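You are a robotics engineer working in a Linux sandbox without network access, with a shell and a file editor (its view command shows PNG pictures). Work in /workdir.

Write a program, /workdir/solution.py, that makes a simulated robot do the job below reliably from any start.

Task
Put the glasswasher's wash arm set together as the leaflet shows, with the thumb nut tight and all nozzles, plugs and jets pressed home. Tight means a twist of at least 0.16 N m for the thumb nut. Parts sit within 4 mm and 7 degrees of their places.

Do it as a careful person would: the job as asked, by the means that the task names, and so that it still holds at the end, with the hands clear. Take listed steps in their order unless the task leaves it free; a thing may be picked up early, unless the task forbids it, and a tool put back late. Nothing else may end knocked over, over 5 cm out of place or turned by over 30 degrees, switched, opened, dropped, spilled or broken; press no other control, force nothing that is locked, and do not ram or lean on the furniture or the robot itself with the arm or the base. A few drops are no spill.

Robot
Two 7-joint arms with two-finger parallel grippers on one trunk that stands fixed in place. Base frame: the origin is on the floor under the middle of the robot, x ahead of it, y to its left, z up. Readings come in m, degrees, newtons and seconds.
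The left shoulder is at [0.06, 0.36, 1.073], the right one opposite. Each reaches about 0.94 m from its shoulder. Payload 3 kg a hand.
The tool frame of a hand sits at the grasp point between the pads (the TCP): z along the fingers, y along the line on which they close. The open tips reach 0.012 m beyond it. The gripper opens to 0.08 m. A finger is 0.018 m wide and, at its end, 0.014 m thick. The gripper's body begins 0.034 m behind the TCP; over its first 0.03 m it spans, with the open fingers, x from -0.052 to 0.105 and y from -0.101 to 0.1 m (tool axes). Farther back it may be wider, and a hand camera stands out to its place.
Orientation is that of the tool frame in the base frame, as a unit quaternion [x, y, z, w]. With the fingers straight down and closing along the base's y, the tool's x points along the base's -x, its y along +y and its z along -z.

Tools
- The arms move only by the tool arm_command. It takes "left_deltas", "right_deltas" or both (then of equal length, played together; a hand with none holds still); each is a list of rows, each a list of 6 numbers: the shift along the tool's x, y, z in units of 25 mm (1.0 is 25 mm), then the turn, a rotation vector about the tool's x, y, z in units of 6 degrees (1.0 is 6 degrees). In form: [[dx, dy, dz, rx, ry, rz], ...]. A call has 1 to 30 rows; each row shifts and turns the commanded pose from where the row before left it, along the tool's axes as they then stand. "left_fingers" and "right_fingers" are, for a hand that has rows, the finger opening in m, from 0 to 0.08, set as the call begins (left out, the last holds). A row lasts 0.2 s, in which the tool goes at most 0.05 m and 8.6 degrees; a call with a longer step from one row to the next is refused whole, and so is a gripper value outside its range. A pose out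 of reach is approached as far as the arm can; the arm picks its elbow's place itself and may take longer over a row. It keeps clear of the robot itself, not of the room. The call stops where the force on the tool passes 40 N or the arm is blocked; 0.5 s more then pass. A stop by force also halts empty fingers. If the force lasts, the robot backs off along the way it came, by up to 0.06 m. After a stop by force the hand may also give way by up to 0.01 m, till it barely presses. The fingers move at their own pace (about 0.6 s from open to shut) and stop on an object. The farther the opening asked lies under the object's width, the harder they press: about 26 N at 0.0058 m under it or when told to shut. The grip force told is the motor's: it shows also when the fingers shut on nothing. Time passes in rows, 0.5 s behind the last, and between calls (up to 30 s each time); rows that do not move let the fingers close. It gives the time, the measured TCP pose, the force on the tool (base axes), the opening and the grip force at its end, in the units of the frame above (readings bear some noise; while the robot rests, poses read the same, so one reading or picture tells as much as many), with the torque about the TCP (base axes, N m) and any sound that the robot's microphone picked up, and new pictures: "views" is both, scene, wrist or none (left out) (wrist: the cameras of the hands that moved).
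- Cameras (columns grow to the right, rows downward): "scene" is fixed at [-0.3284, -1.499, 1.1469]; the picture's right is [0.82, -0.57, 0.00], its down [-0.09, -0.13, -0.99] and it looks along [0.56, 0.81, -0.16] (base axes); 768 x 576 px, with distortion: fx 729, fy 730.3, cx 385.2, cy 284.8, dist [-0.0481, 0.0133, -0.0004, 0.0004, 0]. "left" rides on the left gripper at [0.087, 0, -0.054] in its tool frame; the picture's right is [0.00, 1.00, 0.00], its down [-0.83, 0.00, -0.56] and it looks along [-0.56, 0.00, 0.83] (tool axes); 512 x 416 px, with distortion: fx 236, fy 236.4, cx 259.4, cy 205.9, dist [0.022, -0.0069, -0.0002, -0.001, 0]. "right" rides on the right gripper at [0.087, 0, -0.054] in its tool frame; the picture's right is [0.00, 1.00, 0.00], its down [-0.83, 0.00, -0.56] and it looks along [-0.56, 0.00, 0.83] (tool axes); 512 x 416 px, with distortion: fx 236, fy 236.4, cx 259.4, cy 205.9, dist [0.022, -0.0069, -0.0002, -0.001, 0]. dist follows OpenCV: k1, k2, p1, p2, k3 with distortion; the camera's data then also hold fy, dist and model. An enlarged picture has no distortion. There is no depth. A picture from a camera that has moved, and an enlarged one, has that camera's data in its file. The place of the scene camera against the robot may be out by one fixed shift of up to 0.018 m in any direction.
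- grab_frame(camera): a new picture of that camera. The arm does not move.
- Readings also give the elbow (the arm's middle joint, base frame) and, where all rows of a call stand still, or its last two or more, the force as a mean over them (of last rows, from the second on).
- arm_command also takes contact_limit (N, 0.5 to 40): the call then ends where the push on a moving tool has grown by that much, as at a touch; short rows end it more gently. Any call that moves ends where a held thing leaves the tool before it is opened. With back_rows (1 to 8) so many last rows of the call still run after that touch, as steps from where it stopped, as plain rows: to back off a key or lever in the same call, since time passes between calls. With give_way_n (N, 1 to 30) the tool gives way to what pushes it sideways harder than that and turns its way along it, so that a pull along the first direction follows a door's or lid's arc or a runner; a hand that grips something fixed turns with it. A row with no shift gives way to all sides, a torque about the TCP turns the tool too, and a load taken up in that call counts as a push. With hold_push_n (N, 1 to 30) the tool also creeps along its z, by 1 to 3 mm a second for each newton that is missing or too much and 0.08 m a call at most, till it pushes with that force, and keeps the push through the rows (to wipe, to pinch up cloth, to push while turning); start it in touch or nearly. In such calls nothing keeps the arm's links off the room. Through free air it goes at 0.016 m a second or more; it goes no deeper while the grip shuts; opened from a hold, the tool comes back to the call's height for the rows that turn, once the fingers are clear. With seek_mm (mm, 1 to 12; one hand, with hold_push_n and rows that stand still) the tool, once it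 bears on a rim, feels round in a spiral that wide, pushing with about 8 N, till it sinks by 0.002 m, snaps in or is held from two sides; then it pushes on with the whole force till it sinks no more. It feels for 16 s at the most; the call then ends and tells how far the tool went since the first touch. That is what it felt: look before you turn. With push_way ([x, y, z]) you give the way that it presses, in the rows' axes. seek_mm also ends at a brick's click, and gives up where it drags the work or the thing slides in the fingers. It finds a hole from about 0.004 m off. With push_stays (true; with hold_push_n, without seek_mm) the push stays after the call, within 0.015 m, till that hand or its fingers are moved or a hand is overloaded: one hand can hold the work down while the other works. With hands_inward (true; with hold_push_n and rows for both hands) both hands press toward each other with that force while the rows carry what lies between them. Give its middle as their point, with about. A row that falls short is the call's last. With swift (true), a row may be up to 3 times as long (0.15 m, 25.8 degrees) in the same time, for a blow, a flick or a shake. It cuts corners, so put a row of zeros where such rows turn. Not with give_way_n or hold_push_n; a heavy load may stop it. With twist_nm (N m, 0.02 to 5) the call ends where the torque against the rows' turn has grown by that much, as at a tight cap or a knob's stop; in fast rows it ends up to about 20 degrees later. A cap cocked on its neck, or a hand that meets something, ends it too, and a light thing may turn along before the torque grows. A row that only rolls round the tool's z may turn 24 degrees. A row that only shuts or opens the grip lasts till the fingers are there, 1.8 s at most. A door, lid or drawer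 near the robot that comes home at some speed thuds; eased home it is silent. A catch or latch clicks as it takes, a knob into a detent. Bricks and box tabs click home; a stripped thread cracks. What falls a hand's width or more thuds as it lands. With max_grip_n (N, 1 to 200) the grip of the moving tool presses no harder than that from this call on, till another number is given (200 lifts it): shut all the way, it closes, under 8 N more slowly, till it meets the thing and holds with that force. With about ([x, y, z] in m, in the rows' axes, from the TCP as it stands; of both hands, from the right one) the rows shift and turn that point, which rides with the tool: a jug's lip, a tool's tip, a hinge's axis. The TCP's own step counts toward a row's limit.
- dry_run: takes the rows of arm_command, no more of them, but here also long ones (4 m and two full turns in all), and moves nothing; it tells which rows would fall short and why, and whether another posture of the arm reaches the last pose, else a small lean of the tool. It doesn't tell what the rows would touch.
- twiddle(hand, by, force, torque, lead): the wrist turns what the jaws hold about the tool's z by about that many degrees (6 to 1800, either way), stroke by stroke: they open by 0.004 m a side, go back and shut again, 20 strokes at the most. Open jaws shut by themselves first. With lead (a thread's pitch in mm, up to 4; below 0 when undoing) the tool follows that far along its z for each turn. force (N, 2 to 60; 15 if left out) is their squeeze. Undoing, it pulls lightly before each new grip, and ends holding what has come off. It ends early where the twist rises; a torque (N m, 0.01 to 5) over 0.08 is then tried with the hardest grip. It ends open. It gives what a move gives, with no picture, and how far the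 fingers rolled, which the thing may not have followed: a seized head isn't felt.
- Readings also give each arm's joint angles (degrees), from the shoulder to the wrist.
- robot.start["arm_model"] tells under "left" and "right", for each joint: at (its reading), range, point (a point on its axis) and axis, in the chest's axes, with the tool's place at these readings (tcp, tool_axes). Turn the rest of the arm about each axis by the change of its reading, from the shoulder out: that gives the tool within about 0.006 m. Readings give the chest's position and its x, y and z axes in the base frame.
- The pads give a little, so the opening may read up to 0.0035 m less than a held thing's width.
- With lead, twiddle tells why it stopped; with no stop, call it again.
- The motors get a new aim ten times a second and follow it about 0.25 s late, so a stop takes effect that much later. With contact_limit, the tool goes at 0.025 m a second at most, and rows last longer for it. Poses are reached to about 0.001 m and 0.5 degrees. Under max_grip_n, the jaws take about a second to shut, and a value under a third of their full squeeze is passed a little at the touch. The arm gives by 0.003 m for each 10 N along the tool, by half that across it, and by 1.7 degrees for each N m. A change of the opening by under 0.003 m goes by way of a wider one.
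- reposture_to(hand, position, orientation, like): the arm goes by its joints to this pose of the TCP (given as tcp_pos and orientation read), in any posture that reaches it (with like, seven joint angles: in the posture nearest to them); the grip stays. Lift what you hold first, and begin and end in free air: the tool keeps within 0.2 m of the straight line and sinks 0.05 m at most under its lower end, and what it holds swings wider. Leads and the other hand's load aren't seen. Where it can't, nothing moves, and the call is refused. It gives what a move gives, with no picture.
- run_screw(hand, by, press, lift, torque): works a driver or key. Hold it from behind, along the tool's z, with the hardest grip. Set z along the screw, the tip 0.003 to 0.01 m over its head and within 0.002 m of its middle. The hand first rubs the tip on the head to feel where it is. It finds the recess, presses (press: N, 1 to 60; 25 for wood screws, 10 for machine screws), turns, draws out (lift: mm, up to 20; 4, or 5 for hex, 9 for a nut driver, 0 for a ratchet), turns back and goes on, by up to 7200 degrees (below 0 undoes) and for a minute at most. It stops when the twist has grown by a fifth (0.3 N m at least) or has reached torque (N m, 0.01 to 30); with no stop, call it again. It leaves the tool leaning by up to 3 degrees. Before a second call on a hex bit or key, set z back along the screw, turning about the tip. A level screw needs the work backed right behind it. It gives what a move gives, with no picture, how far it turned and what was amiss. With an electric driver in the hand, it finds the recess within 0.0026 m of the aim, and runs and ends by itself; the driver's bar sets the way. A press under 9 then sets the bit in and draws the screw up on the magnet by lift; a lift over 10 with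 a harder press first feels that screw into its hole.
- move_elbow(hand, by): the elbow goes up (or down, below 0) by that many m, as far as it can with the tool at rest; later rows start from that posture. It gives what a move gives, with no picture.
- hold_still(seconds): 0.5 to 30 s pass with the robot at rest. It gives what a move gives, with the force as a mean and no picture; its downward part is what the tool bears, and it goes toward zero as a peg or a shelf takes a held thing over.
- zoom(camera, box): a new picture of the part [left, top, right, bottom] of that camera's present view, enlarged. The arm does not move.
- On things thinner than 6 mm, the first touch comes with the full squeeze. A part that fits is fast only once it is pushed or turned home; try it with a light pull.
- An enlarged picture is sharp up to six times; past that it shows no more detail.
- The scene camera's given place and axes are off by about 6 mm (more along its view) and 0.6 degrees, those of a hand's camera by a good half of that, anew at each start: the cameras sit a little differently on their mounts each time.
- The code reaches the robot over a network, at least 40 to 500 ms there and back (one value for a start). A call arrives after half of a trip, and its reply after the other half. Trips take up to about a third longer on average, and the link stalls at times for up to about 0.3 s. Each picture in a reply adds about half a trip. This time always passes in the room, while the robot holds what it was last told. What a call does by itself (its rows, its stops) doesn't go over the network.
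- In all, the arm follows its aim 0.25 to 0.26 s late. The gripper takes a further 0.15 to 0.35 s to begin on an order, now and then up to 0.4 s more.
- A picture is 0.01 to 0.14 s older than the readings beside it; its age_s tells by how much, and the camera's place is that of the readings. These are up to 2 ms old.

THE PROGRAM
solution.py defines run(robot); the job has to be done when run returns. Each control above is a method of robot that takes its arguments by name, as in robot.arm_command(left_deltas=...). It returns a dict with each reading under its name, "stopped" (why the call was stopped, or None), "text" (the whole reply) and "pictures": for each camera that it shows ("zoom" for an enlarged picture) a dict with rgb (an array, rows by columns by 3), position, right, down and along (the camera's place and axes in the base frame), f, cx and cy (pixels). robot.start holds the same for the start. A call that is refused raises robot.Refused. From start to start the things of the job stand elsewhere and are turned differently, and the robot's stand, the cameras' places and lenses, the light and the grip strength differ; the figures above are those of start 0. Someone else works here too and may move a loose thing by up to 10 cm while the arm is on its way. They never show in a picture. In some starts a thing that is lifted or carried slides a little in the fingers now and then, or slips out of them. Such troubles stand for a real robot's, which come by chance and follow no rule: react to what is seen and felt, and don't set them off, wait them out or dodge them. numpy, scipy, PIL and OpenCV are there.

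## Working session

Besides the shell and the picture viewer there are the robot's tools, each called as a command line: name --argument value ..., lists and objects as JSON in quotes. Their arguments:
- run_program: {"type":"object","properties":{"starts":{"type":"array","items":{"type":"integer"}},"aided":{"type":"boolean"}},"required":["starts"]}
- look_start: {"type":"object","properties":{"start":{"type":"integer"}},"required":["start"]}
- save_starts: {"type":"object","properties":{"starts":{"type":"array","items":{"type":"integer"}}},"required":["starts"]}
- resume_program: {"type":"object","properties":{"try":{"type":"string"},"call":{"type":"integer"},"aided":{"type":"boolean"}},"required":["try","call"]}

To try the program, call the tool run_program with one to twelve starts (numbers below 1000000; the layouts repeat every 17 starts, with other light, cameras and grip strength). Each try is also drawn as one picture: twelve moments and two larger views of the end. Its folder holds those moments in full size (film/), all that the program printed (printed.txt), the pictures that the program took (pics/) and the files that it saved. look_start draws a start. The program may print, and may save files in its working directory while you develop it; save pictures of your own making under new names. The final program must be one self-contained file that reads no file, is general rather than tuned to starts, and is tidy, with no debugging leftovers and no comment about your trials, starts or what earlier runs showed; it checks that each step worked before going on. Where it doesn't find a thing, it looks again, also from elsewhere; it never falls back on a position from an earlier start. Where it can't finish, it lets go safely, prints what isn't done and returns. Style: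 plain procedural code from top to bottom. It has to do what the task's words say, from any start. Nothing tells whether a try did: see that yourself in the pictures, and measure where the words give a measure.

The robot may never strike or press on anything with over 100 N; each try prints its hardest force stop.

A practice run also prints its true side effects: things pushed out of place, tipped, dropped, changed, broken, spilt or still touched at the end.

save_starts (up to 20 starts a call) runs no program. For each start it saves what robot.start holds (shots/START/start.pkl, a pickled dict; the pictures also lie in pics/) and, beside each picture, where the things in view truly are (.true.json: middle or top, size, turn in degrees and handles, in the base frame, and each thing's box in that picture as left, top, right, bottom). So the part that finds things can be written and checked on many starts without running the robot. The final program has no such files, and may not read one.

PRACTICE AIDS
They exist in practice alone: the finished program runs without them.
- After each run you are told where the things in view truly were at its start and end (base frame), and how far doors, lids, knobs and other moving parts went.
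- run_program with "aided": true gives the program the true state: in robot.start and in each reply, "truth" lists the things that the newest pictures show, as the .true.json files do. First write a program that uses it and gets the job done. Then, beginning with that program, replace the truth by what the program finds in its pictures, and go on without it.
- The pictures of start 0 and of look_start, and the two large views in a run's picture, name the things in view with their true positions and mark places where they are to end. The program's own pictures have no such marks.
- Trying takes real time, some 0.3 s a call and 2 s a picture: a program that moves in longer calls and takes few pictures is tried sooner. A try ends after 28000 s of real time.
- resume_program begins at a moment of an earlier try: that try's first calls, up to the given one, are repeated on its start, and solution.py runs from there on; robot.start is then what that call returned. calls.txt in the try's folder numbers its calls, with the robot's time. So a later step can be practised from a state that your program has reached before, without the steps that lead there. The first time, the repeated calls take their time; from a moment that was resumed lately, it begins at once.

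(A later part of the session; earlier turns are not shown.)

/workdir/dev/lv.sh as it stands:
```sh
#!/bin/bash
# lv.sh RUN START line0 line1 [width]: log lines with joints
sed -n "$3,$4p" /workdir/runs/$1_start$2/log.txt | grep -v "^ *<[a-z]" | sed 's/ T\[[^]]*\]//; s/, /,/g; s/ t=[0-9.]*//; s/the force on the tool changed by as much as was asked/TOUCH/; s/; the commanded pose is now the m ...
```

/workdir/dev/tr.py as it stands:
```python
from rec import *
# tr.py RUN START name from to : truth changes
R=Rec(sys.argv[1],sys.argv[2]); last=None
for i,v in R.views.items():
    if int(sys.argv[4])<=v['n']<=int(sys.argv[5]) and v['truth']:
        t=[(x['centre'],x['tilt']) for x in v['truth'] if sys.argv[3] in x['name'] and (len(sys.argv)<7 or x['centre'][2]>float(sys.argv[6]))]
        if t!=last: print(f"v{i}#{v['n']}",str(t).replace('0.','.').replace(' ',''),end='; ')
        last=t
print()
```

```bash
cd /workdir; grep -h "TRIAL" runs/016_start*/log.txt | awk '{$1=$1};1' | grep "TRIAL [PSK]" | sort -k2,2 -k10,10 -k3,4 | cut -c7-150
```

```text
K jet 108 lean 23 view 5 ok 0 snap 0 stop 0 foot [-0.6, 5.0, 0.2] spun -5.0 low -6.3 tilt [-0.4, 3.5]
K jet 108 lean 62 view 1 ok 0 snap 0 stop 0 foot [3.9, 0.0, -2.1] spun 3.5 low -8.5 tilt [-0.2, 2.8]
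K jet 108 lean 62 view 3 ok 0 snap 0 stop 0 foot [1.8, 0.2, -0.3] spun 1.3 low -6.7 tilt [-0.1, 2.9]
K jet 58 lean 41 view 0 ok 0 snap 0 stop 0 foot [3.4, 0.7, -8.5] spun -0.2 low -10.5 tilt [0.4, 1.5]
K jet 58 lean 41 view 1 ok 0 snap 0 stop 0 foot [-1.4, -0.1, 0.3] spun -1.3 low -3.0 tilt [0.3, 3.0]
K jet 58 lean 41 view 2 ok 0 snap 0 stop 0 foot [3.3, -0.3, -2.1] spun 2.0 low -5.4 tilt [0.2, 3.2]
K plug 130 lean 1 view 1 ok 0 snap 0 stop 0 foot [-4.4, 2.5, -7.7] spun -1.7 low -8.3 tilt [0.1, 0.3]
K plug 130 lean 45 view 86 ok 0 snap 0 stop 0 foot [-0.8, 10.9, 1.0] spun -7.3 low -6.4 tilt [-0.2, 3.3]
K plug 130 lean 45 view 88 ok 0 snap 0 stop 0 foot [-3.3, 5.2, 0.4] spun -5.7 low -6.8 tilt [-0.1, 3.0]
K plug 130 lean 45 view 89 ok 0 snap 0 stop 0 foot [-1.0, 1.0, 0.8] spun -1.8 low -6.9 tilt [-0.2, 3.3]
K plug 130 lean 67 view 0 ok 0 snap 0 stop 0 foot [0.7, -4.2, -2.6] spun 2.3 low -9.9 tilt [0.0, 3.4]
K plug 130 lean 67 view 24 ok 0 snap 0 stop 0 foot [2.9, -8.5, -2.0] spun 6.9 low -9.5 tilt [-0.1, 3.4]
K jet 108 lean 12 view 9 ok 1 snap 0 stop 0 foot [1.7, -0.5, -7.3] spun -1.4 low -13.3 tilt [-0.1, 3.1]
K jet 108 lean 13 view 2 ok 1 snap 1 stop 0 foot [1.1, 0.5, -9.0] spun -3.2 low -13.1 tilt [0.5, 2.0]
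K jet 108 lean 23 view 1 ok 1 snap 1 stop 0 foot [0.4, 0.3, -3.9] spun -0.9 low -8.6 tilt [0.1, 2.7]
K jet 108 lean 37 view 2 ok 1 snap 1 stop 0 foot [-0.4, -0.1, -8.7] spun -0.5 low -12.0 tilt [-0.2, 1.8]
K jet 58 lean 41 view 1 ok 1 snap 0 stop 0 foot [0.6, 0.8, -4.3] spun 1.5 low -7.5 tilt [0.2, 2.9]
K jet 58 lean 41 view 3 ok 1 snap 0 stop 0 foot [2.6, 1.0, -7.8] spun 3.6 low -8.9 tilt [-0.3, 0.9]
K nozzle 98 lean 45 view 15 ok 1 snap 1 stop 0 foot [-0.3, 0.1, -9.1] spun -2.0 low -14.1 tilt [-0.0, 3.0]
K nozzle 98 lean 63 view 43 ok 1 snap 1 stop 0 foot [-0.5, -0.9, -11.4] spun 2.5 low -15.5 tilt [-0.3, 2.5]
K plug 130 lean 1 view 3 ok 1 snap 0 stop 0 foot [2.0, 0.2, -7.2] spun -2.4 low -14.8 tilt [-0.2, 3.1]
K plug 130 lean 13 view 1 ok 1 snap 1 stop 0 foot [0.6, -0.3, -10.4] spun -1.6 low -16.6 tilt [-0.0, 2.9]
K plug 130 lean 42 view 90 ok 1 snap 1 stop 0 foot [-0.2, 0.7, -9.0] spun -0.3 low -16.3 tilt [-0.0, 3.2]
K plug 130 lean 45 view 89 ok 1 snap 0 stop 0 foot [-0.0, 0.9, -8.3] spun 3.2 low -15.3 tilt [-0.2, 3.0]
K plug 130 lean 45 view 90 ok 1 snap 0 stop 0 foot [0.1, 0.6, -8.2] spun 1.9 low -16.2 tilt [-0.2, 3.5]
K plug 130 lean 67 view 18 ok 1 snap 0 stop 0 foot [0.3, 0.0, -9.4] spun 0.8 low -17.4 tilt [-0.0, 3.8]
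K plug 130 lean 67 view 21 ok 1 snap 0 stop 0 foot [0.7, 0.2, -10.2] spun -1.7 low -17.6 tilt [-0.0, 3.3]
K plug 130 lean 67 view 28 ok 1 snap 0 stop 0 foot [0.7, 0.2, -9.9] spun -3.0 low -17.0 tilt [0.0, 3.4]
P jet 108 lean 37 view 7 ok 0 snap 0 stop 0 foot [-0.4, 3.8, -0.1] spun -4.0 low -2.9 tilt [-0.1, 1.9]
P jet 108 lean 45 view 19 ok 0 snap 0 stop 0 foot [-1.0, -5.2, 0.2] spun 4.6 low -5.9 tilt [0.1, 3.5]
P jet 108 lean 45 view 22 ok 0 snap 0 stop 0 foot [-1.6, -8.0, -0.2] spun 6.9 low -5.9 tilt [-0.4, 3.2]
P jet 108 lean 45 view 6 ok 0 snap 0 stop 0 foot [-0.7, 6.0, -6.0] spun -3.8 low -6.0 tilt [0.6, -0.0]
P jet 108 lean 62 view 25 ok 0 snap 0 stop 0 foot [2.1, 6.8, 1.6] spun -5.2 low -3.8 tilt [-0.1, 2.4]
P jet 108 lean 62 view 7 ok 0 snap 0 stop 0 foot [-2.1, 1.6, 2.6] spun 1.1 low -4.3 tilt [-0.1, 3.2]
P jet 58 lean 41 view 0 ok 0 snap 0 stop 0 foot [-0.5, 0.4, 1.2] spun 0.3 low -1.6 tilt [-0.0, 2.9]
P nozzle 69 lean 44 view 4 ok 0 snap 0 stop 0 foot [0.2, 4.6, -7.8] spun -2.8 low -7.1 tilt [0.1, -1.5]
P nozzle 69 lean 45 view 8 ok 0 snap 0 stop 0 foot [0.7, -6.1, -4.7] spun 4.2 low -3.5 tilt [0.3, -1.7]
P nozzle 98 lean 45 view 20 ok 0 snap 0 stop 0 foot [-1.7, -3.0, 0.1] spun 3.5 low -5.4 tilt [0.0, 3.1]
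P nozzle 98 lean 63 view 40 ok 0 snap 0 stop 0 foot [-1.0, -2.9, -1.8] spun 4.3 low -6.2 tilt [-1.0, 2.6]
P nozzle 98 lean 63 view 62 ok 0 snap 0 stop 0 foot [-2.4, 1.2, -1.2] spun -0.0 low -5.7 tilt [-0.7, 2.7]
P plug 130 lean 0 view 4 ok 0 snap 0 stop 0 foot [-1.3, 4.4, -1.0] spun -4.7 low -7.8 tilt [-0.2, 3.2]
P plug 130 lean 1 view 2 ok 0 snap 0 stop 0 foot [4.2, -1.2, -9.6] spun 1.0 low -9.8 tilt [0.1, -0.1]
P plug 130 lean 13 view 2 ok 0 snap 0 stop 0 foot [0.9, 1.8, -1.1] spun -1.7 low -8.0 tilt [-0.0, 3.0]
P plug 130 lean 13 view 3 ok 0 snap 0 stop 0 foot [-0.2, 5.2, -1.4] spun -5.3 low -7.1 tilt [0.0, 2.6]
P plug 130 lean 42 view 88 ok 0 snap 0 stop 0 foot [-1.3, 2.6, -0.1] spun -2.8 low -7.3 tilt [-0.2, 3.3]
P plug 130 lean 45 view 41 ok 0 snap 0 stop 0 foot [-1.1, 4.5, 0.5] spun -5.3 low -7.6 tilt [-0.3, 3.5]
P plug 130 lean 45 view 45 ok 0 snap 0 stop 0 foot [-0.2, -0.4, 1.3] spun 0.1 low -6.3 tilt [0.5, 3.4]
P plug 130 lean 45 view 89 ok 0 snap 0 stop 0 foot [-0.7, -1.3, 0.0] spun 0.3 low -7.1 tilt [0.0, 3.0]
P plug 130 lean 45 view 89 ok 0 snap 0 stop 0 foot [-0.9, 2.6, 0.2] spun -3.0 low -7.5 tilt [-0.0, 3.2]
P plug 130 lean 67 view 45 ok 0 snap 0 stop 0 foot [0.1, 5.2, -0.8] spun -3.7 low -7.7 tilt [0.1, 3.3]
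P plug 130 lean 67 view 53 ok 0 snap 0 stop 0 foot [0.2, 8.0, -1.0] spun -6.7 low -7.2 tilt [-0.0, 3.0]
P jet 108 lean 12 view 9 ok 1 snap 0 stop 0 foot [1.4, -0.4, -3.8] spun 0.3 low -9.1 tilt [-0.2, 2.6]
P jet 108 lean 13 view 1 ok 1 snap 0 stop 0 foot [0.1, 0.7, -2.1] spun -0.7 low -6.2 tilt [0.5, 2.1]
P jet 108 lean 23 view 0 ok 1 snap 0 stop 0 foot [-0.6, -0.1, -3.2] spun -0.2 low -8.9 tilt [0.0, 3.1]
P jet 108 lean 23 view 1 ok 1 snap 0 stop 0 foot [-1.9, 0.0, -1.5] spun 0.6 low -6.5 tilt [-0.0, 3.0]
P jet 108 lean 45 view 1 ok 1 snap 0 stop 0 foot [-1.4, 0.0, -2.9] spun 0.6 low -8.7 tilt [0.2, 3.2]
P jet 58 lean 41 view 1 ok 1 snap 0 stop 0 foot [-0.3, 1.0, -3.7] spun 0.7 low -4.5 tilt [0.8, 0.4]
P jet 58 lean 45 view 14 ok 1 snap 0 stop 0 foot [-0.4, -0.1, -2.3] spun -0.4 low -4.9 tilt [-0.5, 3.0]
P nozzle 69 lean 45 view 2 ok 1 snap 0 stop 0 foot [-1.9, 0.5, -1.7] spun 0.9 low -4.4 tilt [-0.3, 1.6]
P nozzle 69 lean 45 view 4 ok 1 snap 0 stop 0 foot [-1.4, -1.8, -7.0] spun 2.7 low -6.7 tilt [0.1, -1.2]
P nozzle 98 lean 45 view 15 ok 1 snap 0 stop 0 foot [-0.3, 1.7, -3.7] spun -1.2 low -6.6 tilt [0.5, 1.6]
P plug 130 lean 42 view 87 ok 1 snap 0 stop 0 foot [-0.2, -0.1, -3.6] spun -0.3 low -10.6 tilt [-0.1, 3.2]
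S jet 108 lean 13 view 8 ok 0 snap 0 stop 1 foot [-1.0, 5.2, 1.4] spun -5.6 low -3.8 tilt [0.5, 2.6]
S jet 108 lean 23 view 5 ok 0 snap 0 stop 1 foot [-0.7, 5.0, 0.1] spun -4.1 low -5.0 tilt [-0.3, 3.0]
S jet 108 lean 23 view 7 ok 0 snap 0 stop 1 foot [-0.2, -5.8, -0.1] spun 6.4 low -5.4 tilt [-0.9, 3.1]
S jet 108 lean 37 view 0 ok 0 snap 0 stop 1 foot [-0.9, 1.7, 0.6] spun -1.7 low -3.2 tilt [-0.2, 2.2]
S jet 108 lean 37 view 7 ok 0 snap 0 stop 1 foot [-1.4, 3.2, 0.7] spun -3.2 low -3.2 tilt [0.1, 2.3]
S jet 108 lean 45 view 5 ok 0 snap 0 stop 1 foot [-1.2, -5.0, 0.2] spun 5.3 low -6.0 tilt [-0.2, 3.1]
S jet 108 lean 45 view 6 ok 0 snap 0 stop 1 foot [-0.2, 4.9, -5.4] spun -4.2 low -5.9 tilt [0.7, 0.2]
S jet 108 lean 62 view 24 ok 0 snap 0 stop 1 foot [-0.7, 3.8, -1.1] spun -0.4 low -4.7 tilt [0.0, 1.5]
S jet 108 lean 62 view 6 ok 0 snap 0 stop 1 foot [-1.5, 1.4, 3.0] spun -0.3 low -3.4 tilt [-0.2, 3.1]
S jet 58 lean 41 view 0 ok 0 snap 0 stop 1 foot [-1.7, 0.9, -1.2] spun 0.5 low -4.2 tilt [0.6, 2.7]
S nozzle 69 lean 45 view 1 ok 0 snap 0 stop 1 foot [-2.8, 1.4, -3.3] spun 0.7 low -7.1 tilt [0.3, 2.7]
S nozzle 69 lean 45 view 2 ok 0 snap 0 stop 1 foot [-0.7, -0.4, 0.4] spun 0.3 low -3.0 tilt [-0.2, 2.5]
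S nozzle 98 lean 45 view 10 ok 0 snap 0 stop 1 foot [-1.6, 5.0, -0.3] spun -6.5 low -4.8 tilt [-0.4, 2.7]
S nozzle 98 lean 45 view 19 ok 0 snap 0 stop 1 foot [-2.3, -2.3, -0.2] spun 2.1 low -4.9 tilt [-0.8, 2.7]
S nozzle 98 lean 63 view 44 ok 0 snap 0 stop 1 foot [-0.8, -3.0, -1.5] spun 3.5 low -6.0 tilt [-0.8, 2.6]
S plug 130 lean 0 view 6 ok 0 snap 0 stop 1 foot [-1.5, 5.6, -1.1] spun -5.7 low -8.1 tilt [-0.2, 3.4]
S plug 130 lean 1 view 2 ok 0 snap 0 stop 1 foot [4.3, -0.8, -9.2] spun 0.6 low -10.6 tilt [0.3, 0.5]
S plug 130 lean 13 view 1 ok 0 snap 0 stop 1 foot [-0.5, -5.1, -0.8] spun 4.7 low -6.9 tilt [-0.1, 2.8]
S plug 130 lean 42 view 86 ok 0 snap 0 stop 1 foot [-2.4, -1.9, -2.5] spun 1.5 low -7.2 tilt [0.0, 2.2]
S plug 130 lean 42 view 89 ok 0 snap 0 stop 1 foot [0.2, 4.0, -0.0] spun -4.3 low -6.3 tilt [0.1, 2.9]
S plug 130 lean 45 view 45 ok 0 snap 0 stop 1 foot [-0.8, 0.2, 1.1] spun -0.2 low -6.4 tilt [0.6, 3.3]
S plug 130 lean 45 view 86 ok 0 snap 0 stop 1 foot [-1.4, 9.2, 0.3] spun -9.1 low -6.7 tilt [0.2, 3.0]
S plug 130 lean 45 view 89 ok 0 snap 0 stop 1 foot [-0.9, 4.2, 0.5] spun -2.3 low -6.5 tilt [0.1, 3.1]
S plug 130 lean 67 view 1 ok 0 snap 0 stop 1 foot [-1.1, -3.5, -1.7] spun 3.4 low -8.1 tilt [-0.0, 3.1]
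S plug 130 lean 67 view 9 ok 0 snap 0 stop 1 foot [-0.2, -2.5, -1.2] spun 2.5 low -7.6 tilt [-0.0, 3.2]
S jet 108 lean 12 view 9 ok 1 snap 0 stop 1 foot [0.0, -2.1, -1.6] spun 1.4 low -7.1 tilt [-0.1, 2.8]
S jet 108 lean 45 view 13 ok 1 snap 0 stop 0 foot [-0.6, 0.1, -2.5] spun -1.7 low -9.1 tilt [-0.0, 3.5]
S jet 58 lean 41 view 2 ok 1 snap 0 stop 1 foot [-1.0, 0.9, -3.9] spun -0.7 low -4.9 tilt [0.1, 0.7]
S jet 58 lean 45 view 14 ok 1 snap 0 stop 1 foot [-1.4, 0.3, -1.8] spun -0.1 low -4.3 tilt [-0.6, 2.8]
S nozzle 69 lean 44 view 2 ok 1 snap 0 stop 1 foot [-0.6, -0.1, -2.0] spun 0.8 low -4.6 tilt [-0.1, 1.5]
S nozzle 69 lean 45 view 2 ok 1 snap 0 stop 1 foot [-0.3, -0.1, -1.7] spun 1.0 low -4.5 tilt [-0.3, 1.5]
S nozzle 98 lean 63 view 54 ok 1 snap 0 stop 1 foot [-1.3, 0.4, -2.9] spun 0.2 low -6.4 tilt [-0.3, 2.2]
S plug 130 lean 1 view 2 ok 1 snap 0 stop 1 foot [0.7, -0.3, -3.7] spun 0.0 low -10.2 tilt [0.0, 3.0]
S plug 130 lean 45 view 46 ok 1 snap 0 stop 1 foot [-1.2, 0.9, -1.6] spun 0.1 low -8.6 tilt [0.1, 3.1]
```

```bash
cd /workdir; grep -n "TRIAL K" runs/016_start18/log.txt | cut -c1-140; dev/lv.sh 016 18 655 700 200 | grep -v "^fit follow\|^> peg_over"; cd dev; python3 tr.py 016 18 "flushing plug" 380 440 0.78;  python3 tr.py 016 18 "wash arm" 380 440
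```

```text
643:  TRIAL K plug 130 lean 67 view 24 ok 0 snap 0 stop 0 foot [2.9, -8.5, -2.0] spun 6.9 low -9.5 tilt [-0.1, 3.4]
662:  TRIAL K plug 130 lean 67 view 18 ok 1 snap 0 stop 0 foot [0.3, 0.0, -9.4] spun 0.8 low -17.4 tilt [-0.0, 3.8]
686:  TRIAL K plug 130 lean 67 view 0 ok 0 snap 0 stop 0 foot [0.7, -4.2, -2.6] spun 2.3 low -9.9 tilt [0.0, 3.4]
705:  TRIAL K plug 130 lean 67 view 21 ok 1 snap 0 stop 0 foot [0.7, 0.2, -10.2] spun -1.7 low -17.6 tilt [-0.0, 3.3]
729:  TRIAL K plug 130 lean 67 view 28 ok 1 snap 0 stop 0 foot [0.7, 0.2, -9.9] spun -3.0 low -17.0 tilt [0.0, 3.4]
1051:  TRIAL K plug 130 lean 45 view 88 ok 0 snap 0 stop 0 foot [-3.3, 5.2, 0.4] spun -5.7 low -6.8 tilt [-0.1, 3.0]
1071:  TRIAL K plug 130 lean 45 view 89 ok 1 snap 0 stop 0 foot [-0.0, 0.9, -8.3] spun 3.2 low -15.3 tilt [-0.2, 3.0]
1096:  TRIAL K plug 130 lean 45 view 86 ok 0 snap 0 stop 0 foot [-0.8, 10.9, 1.0] spun -7.3 low -6.4 tilt [-0.2, 3.3]
1115:  TRIAL K plug 130 lean 45 view 89 ok 0 snap 0 stop 0 foot [-1.0, 1.0, 0.8] spun -1.8 low -6.9 tilt [-0.2, 3.3]
1136:  TRIAL K plug 130 lean 45 view 90 ok 1 snap 0 stop 0 foot [0.1, 0.6, -8.2] spun 1.9 low -16.2 tilt [-0.2, 3.5]
#397  n=6 cl=3 | r p[462.4,205.3,813.7] F[-0.6,-0.5,0.6] w20.8 q[68,53,0,86,-74,72,-43] 
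#398  n=5 hold_push_n=12 seek_mm=3 | r p[461.8,205.9,803.0] F[0.6,0.0,4.3] w20.9 q[69,55,0,85,-74,73,-43] row 5: it sank and bears again,or is held from two sides the right tool went since the first t
#399  n=9 hold_push_n=3 | r p[461.8,206.1,803.2] F[-0.3,0.2,3.2] w20.9 q[69,55,0,85,-74,73,-43] 
fit look_with_load plug v[101] s=0.75 d[0.1,-0.1,0.1] r[0.1,0.3,-0.0] err[-1.2,-0.4,-3.0]
< peg_over_hole (P[570.4,125.3,782.2]z[-0.057,0.042,0.997]y-36.8,[-0.0003,-0.0,-0.0094],[-0.0105,-0.0034,0.1154]) 0.5s
TRIAL K plug 130 lean 67 view 18 ok 1 snap 0 stop 0 foot [0.3,0.0,-9.4] spun 0.8 low -17.4 tilt [-0.0,3.8]
> press_in right
#401  n=9 hold_push_n=12 | r p[462.0,206.4,801.2] F[-2.2,-0.2,11.7] w20.9 q[69,56,-1,84,-74,73,-43] 
#402  n=9 hold_push_n=17 | r p[462.0,206.9,800.2] F[-1.1,-1.8,17.7] w20.9 q[69,56,-1,84,-74,73,-43] 
#403  n=9 hold_push_n=2 | r p[461.7,206.3,803.1] F[-0.6,0.0,2.2] w20.9 q[69,55,0,85,-74,73,-43] 
< press_in False 0.0s
#404  n=5 cl=8 | r p[461.8,205.6,815.6] F[0.4,0.0,-0.5] w20.9 q[69,54,0,86,-74,73,-44] 
#405  n=5 | r p[462.4,205.1,834.7] F[-0.3,-0.1,-0.5] w20.9 q[68,51,0,88,-74,72,-44] 
fit look_with_load plug v[102] s=0.61 d[-0.1,0.0,0.0] r[-0.0,-0.1,-0.0] err[-1.5,-0.3,-2.6]
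#407  n=2 | r p[461.4,204.0,826.7] F[0.2,-0.1,-0.5] w20.9 q[69,52,0,88,-74,72,-44] 
#408  n=2 | r p[461.4,204.4,822.8] F[-0.4,-0.6,-0.6] w20.9 q[69,52,0,88,-74,72,-43] 
fit look_with_load plug v[103] s=0.79 d[0.1,0.0,0.0] r[0.1,0.2,-0.0] err[-1.1,0.0,-2.2]
< peg_over_hole (P[569.9,125.9,782.2]z[-0.004,0.003,1.0]y-36.6,[0.0013,-0.0009,0.0018],[-0.0158,-0.005,0.1257]) 0.5s
#410  n=2 | r p[461.3,205.2,822.8] F[-0.2,0.1,-0.3] w20.9 q[69,52,0,87,-74,72,-43] 
#411  n=7 cl=3 | r p[460.8,205.4,814.0] F[0.6,0.1,1.1] w20.9 q[69,53,0,87,-74,72,-43] 
#412  n=5 hold_push_n=12 seek_mm=3 | r p[462.3,207.3,809.6] F[0.6,-1.2,8.0] w20.9 q[69,54,0,85,-74,72,-43]  the right tool went since the first touch: [0.0015,0.0016,-0.0011]
#413  n=9 hold_push_n=3 | r p[461.8,207.4,810.6] F[0.2,0.2,3.6] w20.9 q[69,54,0,86,-74,72,-43] 
fit look_with_load plug v[104] s=0.81 d[-0.0,0.0,0.0] r[-0.0,-0.1,-0.0] err[-1.1,0.3,-2.4]
< peg_over_hole (P[570.2,125.5,782.2]z[-0.052,0.038,0.998]y-35.6,[-0.0007,0.0042,-0.0026],[-0.0091,-0.0,0.1222]) 0.6s
TRIAL K plug 130 lean 67 view 0 ok 0 snap 0 stop 0 foot [0.7,-4.2,-2.6] spun 2.3 low -9.9 tilt [0.0,3.4]
#415  n=5 cl=8 | r p[461.6,207.4,822.1] F[-0.1,0.1,0.0] w20.9 q[69,53,0,86,-74,72,-44] 
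#416  n=4 | r p[460.1,205.4,834.1] F[0.3,0.2,-0.6] w20.9 q[69,51,0,88,-74,72,-44] 
fit look_with_load plug v[105] s=0.65 d[0.0,-0.0,0.0] r[0.0,0.0,-0.0] err[-1.8,0.1,-2.6]
#418  n=2 | r p[458.4,202.7,828.3] F[1.1,0.1,0.0] w20.9 q[69,50,0,89,-75,71,-43] 
#419  n=2 | r p[458.3,201.8,824.0] F[-0.7,-0.4,0.4] w20.9 q[69,51,0,89,-75,71,-43] 
fit look_with_load plug v[106] s=0.83 d[-0.0,0.0,0.0] r[-0.0,-0.1,0.0] err[-1.4,-0.3,-1.9]
< peg_over_hole (P[570.2,125.5,782.2]z[-0.004,0.003,1.0]y-35.3,[-0.0006,-0.0017,0.003],[-0.0168,-0.0052,0.127]) 0.6s
#421  n=2 | r p[458.5,201.9,822.6] F[-0.1,0.5,0.0] w20.9 q[69,51,0,89,-75,71,-43] 
#422  n=6 cl=3 | r p[459.1,203.7,814.2] F[-1.5,0.1,0.6] w20.9 q[69,52,-1,88,-75,71,-42] 
#423  n=5 hold_push_n=12 seek_mm=3 | r p[459.9,204.4,802.7] F[-1.0,0.6,2.5] w20.9 q[69,54,-1,87,-75,71,-42] row 5: it sank and bears again,or is held from two sides the right tool went since the first
#424  n=9 hold_push_n=3 | r p[460.1,204.6,802.9] F[-1.3,1.3,2.2] w20.9 q[69,54,-1,87,-75,72,-42] 
v96#381 [([.473,.213,.824],1)]; v97#384 [([.471,.209,.814],1)]; v98#389 [([.471,.213,.802],6)]; v99#392 [([.472,.209,.824],6)]; v100#395 [([.467,.204,.814],6)]; v101#400 [([.467,.204,.794],2)]; v102#406 [([.468,.203,.825],1)]; v103#409 [([.467,.202,.813],1)]; v104#414 [([.467,.205,.801],4)]; v105#417 [([.466,.203,.825],4)]; v106#420 [([.464,.2,.814],4)]; v107#425 [([.466,.203,.794],5)]; v108#431 [([.465,.201,.826],4)]; v109#434 [([.466,.199,.813],4)]; v110#439 [([.466,.203,.793],4)]; 
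v96#381 [([.572,.126,.795],0)]; v98#389 [([.571,.126,.796],4)]; v99#392 [([.572,.126,.795],0)]; v101#400 [([.571,.126,.796],4)]; v102#406 [([.571,.126,.795],0)]; v104#414 [([.571,.126,.796],4)]; v105#417 [([.572,.126,.795],0)]; v107#425 [([.571,.126,.796],4)]; v108#431 [([.571,.126,.796],2)]; v109#434 [([.571,.126,.795],0)]; v110#439 [([.571,.126,.796],4)]; 
```

```bash
cd /workdir; dev/lv.sh 016 25 44 90 330
```

```text
#37  n=10 cl=3 | l p[678.4,424.9,756.2] F[-0.6,-0.3,0.2] w10.1 q[-1,42,-5,109,6,30,-55] row 3: TOUCH; the commanded pose now lies on the row's line,as far along as the tool got stopped in row 3 (left hand): the force on the tool changed by as much as was asked; the commanded pose now lies on the row's line,as far along as the to
#38  n=6 | l p[678.2,424.4,805.9] F[-0.3,-0.1,-0.2] w10.1 q[-1,35,-5,111,5,34,-54] 
< feel_height -0.001 0.0s
> add_part strainer 1
> measure_hub
#39  n=12 | l p[638.2,52.9,910.6] F[0.1,-1.2,0.1] w10.1 q[12,30,18,103,-12,49,-98] 
#41  n=23 | l p[639.3,52.9,910.8] F[-0.1,0.7,0.4] w10.1 q[38,29,-11,102,8,49,60] 
fit measure_hub hub v[11,12] s=0.53 d[2.7,-0.2,0.0] r[-0.0,0.0,0.0] err[1.9,-0.4,0.2]
< best_spin ((5.6492,left,P[715.4,193.9,767.0]z[-0.189,-0.706,-0.682]y-105.0),0) 1.0s
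> take left <strainer [714.8,191.8,740.2]> P[715.4,193.9,767.0]z[-0.189,-0.706,-0.682]y-105.0
#43  n=9 fingers=0.0665 | l p[714.8,194.6,823.5] F[0.8,0.8,0.1] w66.0 q[5,48,-1,86,52,68,48] 
> examine <strainer [714.8,191.8,740.2]> (v13)
fit examine_turned strainer v[13] s=0.98 d[0.6,-0.6,0.0] r[0.0,-0.0,-0.0] err[-0.6,0.2,0.2]
fit examine_turned strainer v[13] s=0.98 d[-0.1,-0.2,1.1] r[-0.4,0.1,0.0] err[-0.6,0.0,1.3]
< examine True 0.3s
#45  n=2 | l p[714.7,194.3,798.2] F[-0.1,-0.4,-1.0] w66.0 q[5,51,-1,85,52,67,47] 
#46  n=2 | l p[716.1,193.6,790.5] F[0.4,-0.1,-0.7] w66.0 q[5,53,-1,84,52,67,47] 
#47  n=5 cl=5 | l p[716.0,192.0,767.0] F[0.2,-0.1,0.3] w66.0 q[4,56,0,83,52,66,46] 
#48  n=1 fingers=0.0 | l p[716.0,192.0,767.0] F[-0.5,-1.1,-0.4] w57.0 q[4,56,0,83,52,66,46] 
fit take strainer v[14] s=0.94 d[0.2,0.1,0.5] r[1.3,-0.4,-0.0] err[-0.3,0.1,0.7]
#50  n=4 | l p[715.6,193.0,801.9] F[0.6,0.5,0.4] w57.0 q[4,52,0,85,52,67,47] 
< best_spin ((0.0228,<hub [642.9,52.6,740.2]>,P[642.9,52.6,752.2]z[0.0,0.0,1.0]y180.0),0) 0.0s
> slide_on left <hub [642.9,52.6,740.2]> P[642.9,52.6,752.2]z[0.0,0.0,1.0]y180.0
#51  n=26 | l p[668.4,141.6,843.6] F[-0.4,0.6,0.0] w57.0 q[12,80,3,24,17,120,26]  left hand out of reach,approached as far as the arm can: row 10 (row 10: the arm is stretched; short by 0.006 m and 5.0 degrees)
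!! TROUBLE slide_on the left hand was stopped on its way (out of reach)
> withdraw
#52  n=6 cl=12 | l p[668.9,141.4,892.8] F[-1.1,0.3,0.2] w57.0 q[12,72,2,31,18,121,27] 
> put_down left
< best_resting_place (P[728.3,275.3,771.8]z[0.0,0.731,-0.682]y90.0,P[728.1,275.5,744.8]z[0.001,0.021,1.0]y-165.2) 2.4s
#53  n=16 | l p[667.7,143.1,891.8] F[0.1,-0.1,0.1] w57.0 q[12,74,4,28,16,123,26]  left hand out of reach,approached as far as the arm can: row 1 (row 1: the arm is stretched; short by 0.009 m and 6.0 degrees)
!! TROUBLE put_down the left hand was stopped on its way (out of reach)
> withdraw
> put_down left
< best_resting_place (P[728.1,275.3,771.8]z[0.366,0.633,-0.682]y60.0,P[728.0,275.5,744.8]z[0.011,0.018,1.0]y164.8) 2.1s
#54  n=20 | l p[667.8,144.5,891.8] F[-0.1,0.1,0.0] w57.0 q[12,74,4,27,15,123,26]  left hand out of reach,approached as far as the arm can: row 1 (row 1: the arm is stretched; short by 0.009 m and 7.0 degrees)
!! TROUBLE put_down the left hand was stopped on its way (out of reach)
> withdraw
> put_down left
< best_resting_place (P[727.9,275.3,771.8]z[0.633,0.366,-0.682]y30.0,P[728.0,275.5,744.8]z[0.018,0.01,1.0]y134.8) 1.7s
#55  n=23 | l p[666.8,145.2,890.8] F[0.2,0.5,0.1] w57.0 q[12,76,4,24,14,124,25]  left hand out of reach,approached as far as the arm can: row 1 (row 1: the arm is stretched; short by 0.007 m and 7.0 degrees)
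!! TROUBLE put_down the left hand was stopped on its way (out of reach)
calls 55 views 14 cpu 51.9581 wall 278.4418 rss 299 {'hold_still': [1.0,1.0],'arm_command': [26.0,116.0],'grab_frame': [4.0,7.0],'zoom': [24.0,37.0]}
```

```bash
cd /workdir; dev/lv.sh 016 22 450 540 230 | grep -v "^fit look\|^> peg_over\|^   "; dev/lv.sh 016 33 436 446 330
```

```text
fit follow_arm wash arm v[72] s=0.86 d[0.8,0.5,0.0] r[0.1,0.2,-3.8] err[-0.5,0.6,0.1]
#280  n=2 | l p[503.0,-6.0,828.4] F[-0.7,-0.3,0.0] w13.7 q[104,48,-59,129,131,34,-104] 
#281  n=2 | l p[502.8,-6.3,825.0] F[0.5,-0.3,0.1] w13.7 q[104,49,-59,129,132,34,-104] 
fit follow_arm wash arm v[73] s=0.87 d[0.8,0.8,0.1] r[0.1,0.2,0.1] err[-0.5,0.9,0.2]
< peg_over_hole (P[555.5,-65.1,782.3]z[0.003,-0.001,1.0]y-47.9,[0.0006,0.0007,0.0038],[-0.1098,0.004,0.0108]) 0.5s
#283  n=2 | l p[502.8,-6.3,823.4] F[0.4,0.5,0.1] w13.7 q[104,49,-58,128,132,34,-104] 
#284  n=5 | l p[503.5,-8.0,825.3] F[0.4,-0.4,0.3] w13.7 q[101,46,-56,126,113,30,-89] 
#285  n=25 cl=3 | l p[504.4,-8.3,817.0] F[-0.1,-0.5,0.3] w13.7 q[101,48,-56,127,124,32,-98] row 22: TOUCH; the commanded pose now lies on the row's line,as far along as the tool got stopped in row 22 (left hand): the force on the 
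#286  n=9 hold_push_n=3 | l p[504.5,-8.1,815.7] F[0.6,-0.9,2.3] w13.7 q[101,49,-56,127,125,32,-99] 
fit follow_arm wash arm v[74] s=0.38 d[-0.0,-0.0,0.0] r[1.9,2.5,3.6] err[0.2,-1.3,-0.9]
!! TROUBLE peg_over_hole the wash arm is not where it was
> withdraw
#288  n=6 cl=12 | l p[504.4,-7.7,864.4] F[0.0,-0.4,0.0] w13.7 q[104,41,-60,129,117,28,-95] 
> put_down left
< best_resting_place (P[536.1,194.8,762.4]z[-0.633,0.366,-0.682]y150.0,P[516.7,205.8,751.3]z[0.866,-0.498,0.042]y-28.2) 0.1s
#289  n=12 | l p[534.7,195.3,801.5] F[-0.8,-1.1,0.4] w13.7 q[67,66,-58,93,35,97,-35] 
#290  n=4 cl=6 | l p[534.7,194.7,768.8] F[-0.5,0.7,-0.1] w13.7 q[66,69,-56,92,37,95,-35] 
#291  n=11 cl=2.5 | l p[535.1,195.2,760.9] F[0.6,-0.2,-0.5] w13.7 q[65,70,-55,91,37,95,-34] row 10: TOUCH; the commanded pose now lies on the row's line,as far along as the tool got stopped in row 10 (left hand): the force on the 
#292  n=2 fingers=0.0227 | l p[535.1,195.2,760.9] F[0.2,-0.7,-0.3] w23.0 q[65,70,-55,91,37,95,-34] 
#293  n=6 | l p[535.3,194.7,820.7] F[-0.4,0.5,0.0] w23.0 q[68,64,-59,94,34,98,-35] 
> survey
#294  n=10 | l p[542.8,208.0,1152.4] F[-1.4,-0.5,-0.2] w23.0 q[100,41,-105,106,37,97,-13] 
#295  n=7 | r p[541.8,-407.4,1152.9] F[0.1,-0.2,-0.2] w0.1 q[-13,-8,7,113,0,84,-6] 
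#300  n=8 | l p[522.7,-50.1,1153.1] F[-0.5,-1.0,-0.5] w23.0 q[95,47,-88,80,50,104,14] 
#305  n=8 | l p[543.5,207.6,1152.4] F[-0.5,-0.1,0.0] w23.0 q[100,41,-105,106,37,97,-13] 
#310  n=8 | r p[518.5,-149.7,1153.2] F[0.1,0.3,0.5] w0.1 q[0,-5,22,110,6,84,21] 
#315  n=8 | r p[540.8,-407.2,1153.0] F[1.4,0.2,0.3] w0.1 q[-11,-8,6,114,0,84,-6] 
< recognise None 12.8s
> add_part nozzle 1
> measure_hub
#316  n=10 | l p[331.4,470.2,1069.0] F[1.1,0.1,0.6] w23.0 q[116,60,-144,159,32,78,-52] 
#317  n=12 | r p[552.6,-64.9,911.8] F[-0.5,0.1,-0.3] w0.1 q[8,18,23,122,-10,42,72] 
#319  n=23 | r p[551.9,-65.5,911.9] F[0.7,-0.4,0.5] w0.1 q[-18,25,50,121,-27,45,-87] 
fit measure_hub hub v[79,80] s=0.62 d[0.3,0.0,0.0] r[0.0,0.0,0.0] err[-0.1,0.1,0.2]
< best_spin ((2.0979,left,P[534.2,196.1,760.2]z[-0.646,0.288,-0.707]y156.0),0) 0.9s
> take left <nozzle [513.1,205.5,751.7]> P[534.2,196.1,760.2]z[-0.646,0.288,-0.707]y156.0
#321  n=18 | r p[327.6,-471.0,1068.8] F[0.1,-0.1,-0.2] w0.1 q[-53,-55,27,160,23,73,-44] 
> unwind left
#322  n=2 | l p[331.2,470.1,1069.0] F[0.2,0.0,0.4] w23.0 q[116,60,-144,159,32,78,-52] 
#323 reposture_to hand=left position=(0.33,0.47,1.0702) orientation=(0.0,1.0,0.0,0.0) like=(0,-36,0,150,0,65) | l p[329.8,470.2,1070.3] F[-0.6,-0.2,0.4] w23.0 q[-9,-50,-12,161,-10,69,-14] 
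#324  n=12 fingers=0.0239 | l p[535.1,196.6,813.5] F[-0.3,-0.4,-0.4] w23.9 q[14,42,6,97,-6,87,0] 
> examine <nozzle [513.1,205.5,751.7]> (v81)
fit examine_turned nozzle v[81] s=0.39 d[0.8,-2.3,-0.0] r[0.0,-0.0,-0.0] err[2.5,-2.8,5.7]
fit examine_turned nozzle v[81] s=0.36 d[0.2,-1.9,-0.0] r[-0.0,-0.0,-0.0] err[2.4,-2.7,5.7]
fit examine_turned nozzle v[81] s=0.86 d[0.6,1.2,0.0] r[-0.0,-0.0,-5.3] err[1.0,-0.2,0.6]
fit examine_turned nozzle v[81] s=0.85 d[-0.8,-1.2,0.0] r[-0.0,-0.0,6.2] err[1.0,-0.2,0.6]
fit examine_turned nozzle v[81] s=0.37 d[-0.1,0.4,-0.0] r[0.0,0.0,-0.6] err[0.7,-0.5,0.6]
fit examine_turned nozzle v[81] s=0.85 d[-0.0,0.0,0.2] r[0.1,0.1,-0.0] err[1.0,-0.2,0.8]
< examine True 0.8s
#326  n=2 | l p[536.9,195.3,788.7] F[0.1,0.1,-0.7] w23.9 q[16,45,6,96,-10,85,-2] 
#327  n=2 | l p[537.0,195.4,783.3] F[-0.7,0.2,-0.3] w23.9 q[16,45,6,96,-10,84,-2] 
#328  n=5 cl=5 | l p[535.8,194.4,760.7] F[-0.3,-0.2,0.3] w23.9 q[16,48,6,95,-10,82,-2] 
#329  n=1 fingers=0.0 | l p[535.8,194.4,760.8] F[0.8,0.7,-1.4] w13.3 q[16,48,6,95,-10,82,-2] 
fit take nozzle v[82] s=0.80 d[0.3,-0.0,0.2] r[-0.2,-0.3,-0.5] err[1.2,-0.4,0.9]
#331  n=4 | l p[535.2,194.5,795.6] F[0.5,-0.2,-0.3] w13.3 q[16,44,6,97,-9,85,-2] 
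< best_spin ((1.8613,<wash arm [554.9,-65.9,782.2]>,P[509.4,-14.0,788.2]z[-0.0,-0.0,1.0]y-48.7),0) 0.5s
> insert left <wash arm [554.9,-65.9,782.2]> P[509.4,-14.0,788.2]z[-0.0,-0.0,1.0]y-48.7
#332  n=14 | l p[503.8,-7.6,858.6] F[0.5,-0.9,-0.3] w13.3 q[7,33,32,142,3,-33,-24] 
fit follow_arm wash arm v[83] s=0.83 d[0.4,0.8,-0.1] r[-0.2,0.1,0.3] err[0.3,-0.0,0.0]
#334  n=2 | l p[503.7,-7.7,858.6] F[-0.4,0.0,-0.5] w13.3 q[7,33,32,142,3,-33,-24]  left hand out of reach,approached as far as the arm can: row 1 (row 1: joint 6 at its end (1 is at the shoulder); short by 0.021 m and 0.0 degrees)
!! TROUBLE insert the left hand was stopped on its way down (out of reach)
> withdraw
#335  n=6 cl=12 | l p[502.8,-7.6,907.9] F[0.8,0.1,-0.8] w13.3 q[2,24,36,144,2,-27,-20] 
> put_down left
< best_resting_place (P[536.5,194.4,760.8]z[-0.618,0.357,-0.701]y150.0,P[516.7,205.9,751.7]z[0.862,-0.507,0.0]y59.5) 0.1s
#336  n=13 | l p[536.0,195.0,801.5] F[0.0,0.9,-1.2] w13.3 q[25,43,-3,97,-4,85,-7] 
fit follow_arm rinse arm v[74] s=0.85 d[0.5,-0.2,0.4] r[1.5,-3.0,2.4] err[-0.0,-0.5,-0.4]
< peg_over_hole (P[643.3,-1.3,798.6]z[-0.052,-0.028,0.998]y33.1,[0.001,0.0052,0.0002],[-0.103,0.0356,0.0073]) 0.3s
TRIAL P jet 108 lean 45 view 19 ok 0 snap 0 stop 0 foot [-1.0,-5.2,0.2] spun 4.6 low -5.9 tilt [0.1,3.5]
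#277  n=5 cl=8 | r p[541.0,-58.6,841.3] F[-0.1,-0.1,-0.8] w11.2 q[78,39,-41,142,1,-31,34] 
#278  n=3 | r p[540.6,-59.1,849.2] F[-0.5,0.9,0.6] w11.2 q[78,38,-42,143,1,-31,34] 
fit look_with_load jet v[75] s=0.74 d[0.0,0.0,-0.0] r[0.0,-0.0,0.0] err?
fit follow_arm rinse arm v[75] s=0.92 d[0.2,0.1,0.1] r[-0.1,-0.1,-0.3] err[-0.9,-0.0,0.3]
#280  n=2 | r p[543.3,-62.4,843.7] F[0.1,0.1,-0.4] w11.2 q[72,37,-37,142,1,-33,30] 
#281  n=2 | r p[543.3,-62.6,843.6] F[0.6,-0.3,0.7] w11.2 q[71,36,-36,142,3,-33,28]  right hand out of reach,approached as far as the arm can: row 1 (row 1: joint 6 at its end (1 is at the shoulder); short by 0.005 m and 0.0 degrees)
!! TROUBLE insert the right hand was stopped on its way down (out of reach)
> withdraw
```

```bash
cd /workdir; grep -n "REFUSED" runs/016_start28/log.txt | cut -c1-400; dev/lv.sh 016 28 505 520 200 | grep -v "^fit look";  dev/lv.sh 016 28 930 985 220 | grep -v "^fit look" | grep -v "^<"; dev/lv.sh 016 31 318 326 200
```

```text
946:   REFUSED reposture_to it found no way there; nothing moved
952:   REFUSED reposture_to it found no way there; nothing moved
958:   REFUSED reposture_to it found no way there; nothing moved
964:   REFUSED reposture_to it found no way there; nothing moved
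970:   REFUSED reposture_to it found no way there; nothing moved
fit follow_arm wash arm v[86] s=0.88 d[-0.7,-0.6,0.4] r[0.2,-0.0,1.9] err[-1.2,-0.4,0.5]
#325  n=2 | l p[422.8,182.9,829.0] F[1.0,0.1,0.0] w14.0 q[-83,74,67,157,-138,35,51] 
#326  n=2 | l p[422.9,182.9,825.6] F[0.6,0.4,0.5] w14.0 q[-82,74,66,156,-138,35,51] 
> peg_over_hole left <wash arm [477.5,130.2,782.2]> [-0.069,0.0,0.016] 1.5
fit follow_arm wash arm v[87] s=0.79 d[-0.8,-0.5,0.5] r[0.1,0.1,-0.1] err[-1.3,-0.3,0.6]
< peg_over_hole (P[476.7,129.7,782.7]z[0.002,-0.001,1.0]y-44.6,[0.0006,-0.0001,0.0034],[-0.1024,0.0015,0.0131]) 0.5s
#328  n=2 | l p[423.0,183.0,824.4] F[-0.5,-0.1,-0.6] w14.0 q[-82,74,66,156,-138,35,51] 
#329  n=20 cl=3 | l p[422.1,182.5,820.7] F[0.5,0.1,0.6] w14.0 q[-82,75,65,156,-139,35,51] row 10: TOUCH; the commanded pose now lies on the row's line,as far along as the tool got stopped in row 10 (l
#330  n=9 hold_push_n=3 | l p[423.2,183.4,817.8] F[-1.0,2.7,1.6] w14.0 q[-82,75,65,156,-140,35,51] 
> peg_over_hole left <wash arm [477.5,130.2,782.2]> [-0.069,0.0,0.016] 4
fit follow_arm wash arm v[88] s=0.34 d[-0.0,-0.0,0.0] r[1.8,2.0,0.1] err[0.9,-0.2,-0.9]
!! TROUBLE peg_over_hole the wash arm is not where it was
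> withdraw
fit follow_arm wash arm v[148] s=0.84 d[-0.9,-0.2,0.5] r[0.1,0.1,-0.0] err[-0.3,-0.1,0.6]
#571  n=2 | l p[398.8,199.8,826.6] F[0.3,0.2,0.0] w13.7 q[123,47,-77,166,147,52,-120] 
#572  n=28 cl=3 | l p[397.4,199.0,819.9] F[-0.6,-1.0,1.2] w13.7 q[122,47,-75,165,148,52,-120] row 24: TOUCH; the commanded pose now lies on the row's line,as far along as the tool got stopped in row 24 (left hand): the f
#573  n=9 hold_push_n=3 | l p[397.3,199.1,819.5] F[-0.2,-0.7,2.6] w13.7 q[121,47,-75,165,149,52,-120] 
> peg_over_hole left <wash arm [477.5,130.1,782.2]> [-0.098,-0.0,0.016] 4
fit follow_arm wash arm v[149] s=0.34 d[-0.1,0.3,0.0] r[0.2,0.8,-1.8] err[0.6,0.4,-0.9]
!! TROUBLE peg_over_hole the wash arm is not where it was
> withdraw
#575  n=6 cl=12 | l p[398.2,199.0,867.6] F[0.2,-0.1,0.1] w13.7 q[134,46,-90,168,138,48,-114] 
> put_down left
> unwind left
#576  n=10 | l p[379.7,274.4,925.0] F[-1.0,-1.1,0.0] w13.7 q[164,34,-130,174,100,22,-89]  left hand out of reach,approached as far as the arm can: row 3 (row 3: joint 1,4 at its end (1 is at the shoulder); short by 0.02 
REFUSED reposture_to it found no way there; nothing moved
> withdraw
> put_down left
> unwind left
#577  n=8 | l p[380.8,275.6,924.8] F[0.5,0.1,0.4] w13.7 q[163,34,-131,174,98,22,-88]  left hand out of reach,approached as far as the arm can: row 1 (row 1: joint 1,4 at its end (1 is at the shoulder); short by 0.035 m a
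REFUSED reposture_to it found no way there; nothing moved
> withdraw
> put_down left
> unwind left
#578  n=8 | l p[380.6,276.5,925.9] F[-0.1,0.2,0.4] w13.7 q[164,34,-131,174,98,22,-88]  left hand out of reach,approached as far as the arm can: row 1 (row 1: joint 1,4 at its end (1 is at the shoulder); short by 0.034 m 
REFUSED reposture_to it found no way there; nothing moved
> withdraw
> put_down left
> unwind left
#579  n=8 | l p[381.6,277.5,925.8] F[0.8,-0.5,-0.2] w13.7 q[163,34,-131,174,97,22,-87]  left hand out of reach,approached as far as the arm can: row 1 (row 1: joint 1,4 at its end (1 is at the shoulder); short by 0.034 m
REFUSED reposture_to it found no way there; nothing moved
> withdraw
> put_down left
> unwind left
#580  n=8 | l p[381.6,278.7,927.1] F[-0.4,-0.4,0.3] w13.7 q[163,34,-131,174,95,22,-86]  left hand out of reach,approached as far as the arm can: row 1 (row 1: joint 1,4 at its end (1 is at the shoulder); short by 0.035 m
REFUSED reposture_to it found no way there; nothing moved
#581  n=30 cl=3 | l p[383.2,278.5,778.0] F[-0.4,0.1,-0.8] w13.7 q[97,35,-64,162,143,37,-126] 
#582  n=8 cl=3 | l p[383.2,278.2,771.2] F[-0.4,0.1,-0.4] w13.9 q[96,36,-62,162,144,38,-126] row 3: TOUCH; the commanded pose now lies on the row's line,as far along as the tool got stopped in row 3 (left hand): the force
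#583  n=2 fingers=0.0229 | l p[383.3,278.0,771.4] F[0.2,0.5,0.3] w22.6 q[96,36,-62,162,144,38,-126] 
#584  n=6 | l p[383.0,278.4,832.6] F[-0.9,0.1,-0.1] w22.6 q[116,21,-86,164,134,24,-126] 
> unwind left
#585  n=9 | l p[352.3,384.5,963.4] F[0.9,-0.3,-0.1] w22.6 q[37,-19,-37,150,163,-32,-180]  left hand out of reach,approached as far as the arm can: row 5 (row 5: joint 5,6 at its end (1 is at the shoulder); short by 0.021
#586 reposture_to hand=left position=(0.33,0.47,1.0702) orientation=(0.0,1.0,0.0,0.0) like=(0,-36,0,150,0,65) | l p[329.7,470.4,1069.8] F[0.1,-0.1,-0.2] w22.6 q[-10,-50,-12,160,-9,69,-14] 
#587  n=2 | l p[330.2,470.1,1071.0] F[-0.5,0.1,-0.2] w22.6 q[-10,-50,-12,160,-9,69,-14] 
calls 587 views 149 cpu 143.3148 wall 2354.0538 rss 299 {'hold_still': [1.0,1.0],'arm_command': [382.0,1564.0],'grab_frame': [4.0,8.0],'zoom': [195.0,352.0],'twiddle': [2.0,187.0],'reposture_to': [3.0,15.0]}
#212  n=2 | r p[456.1,114.6,847.6] F[-0.8,-0.8,0.5] w20.6 q[32,31,18,112,-8,38,-81] 
#213  n=2 | r p[456.1,115.9,837.3] F[0.7,0.1,0.1] w20.6 q[32,32,18,112,-8,37,-81] 
#214  n=2 | r p[456.4,115.6,833.4] F[0.1,-0.4,-0.8] w20.6 q[32,33,18,112,-8,36,-80] 
> peg_over_hole right <wash arm [549.2,22.6,782.3]> [-0.13,-0.0,0.016] 1.5
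fit look_with_load plug v[55] s=0.72 d[0.0,-0.1,-0.0] r[-0.0,0.0,0.0] err[-1.8,2.6,-0.5]
fit look_with_load plug v[55] s=0.85 d[0.6,-0.7,0.4] r[-1.1,-0.2,0.0] err[-1.3,2.2,-0.1]
fit follow_arm wash arm v[55] s=0.41 d[-0.9,0.9,0.0] r[0.4,0.4,0.1] err[1.4,-0.6,0.2]
!! TROUBLE peg_over_hole the wash arm is not where it was
> withdraw
```

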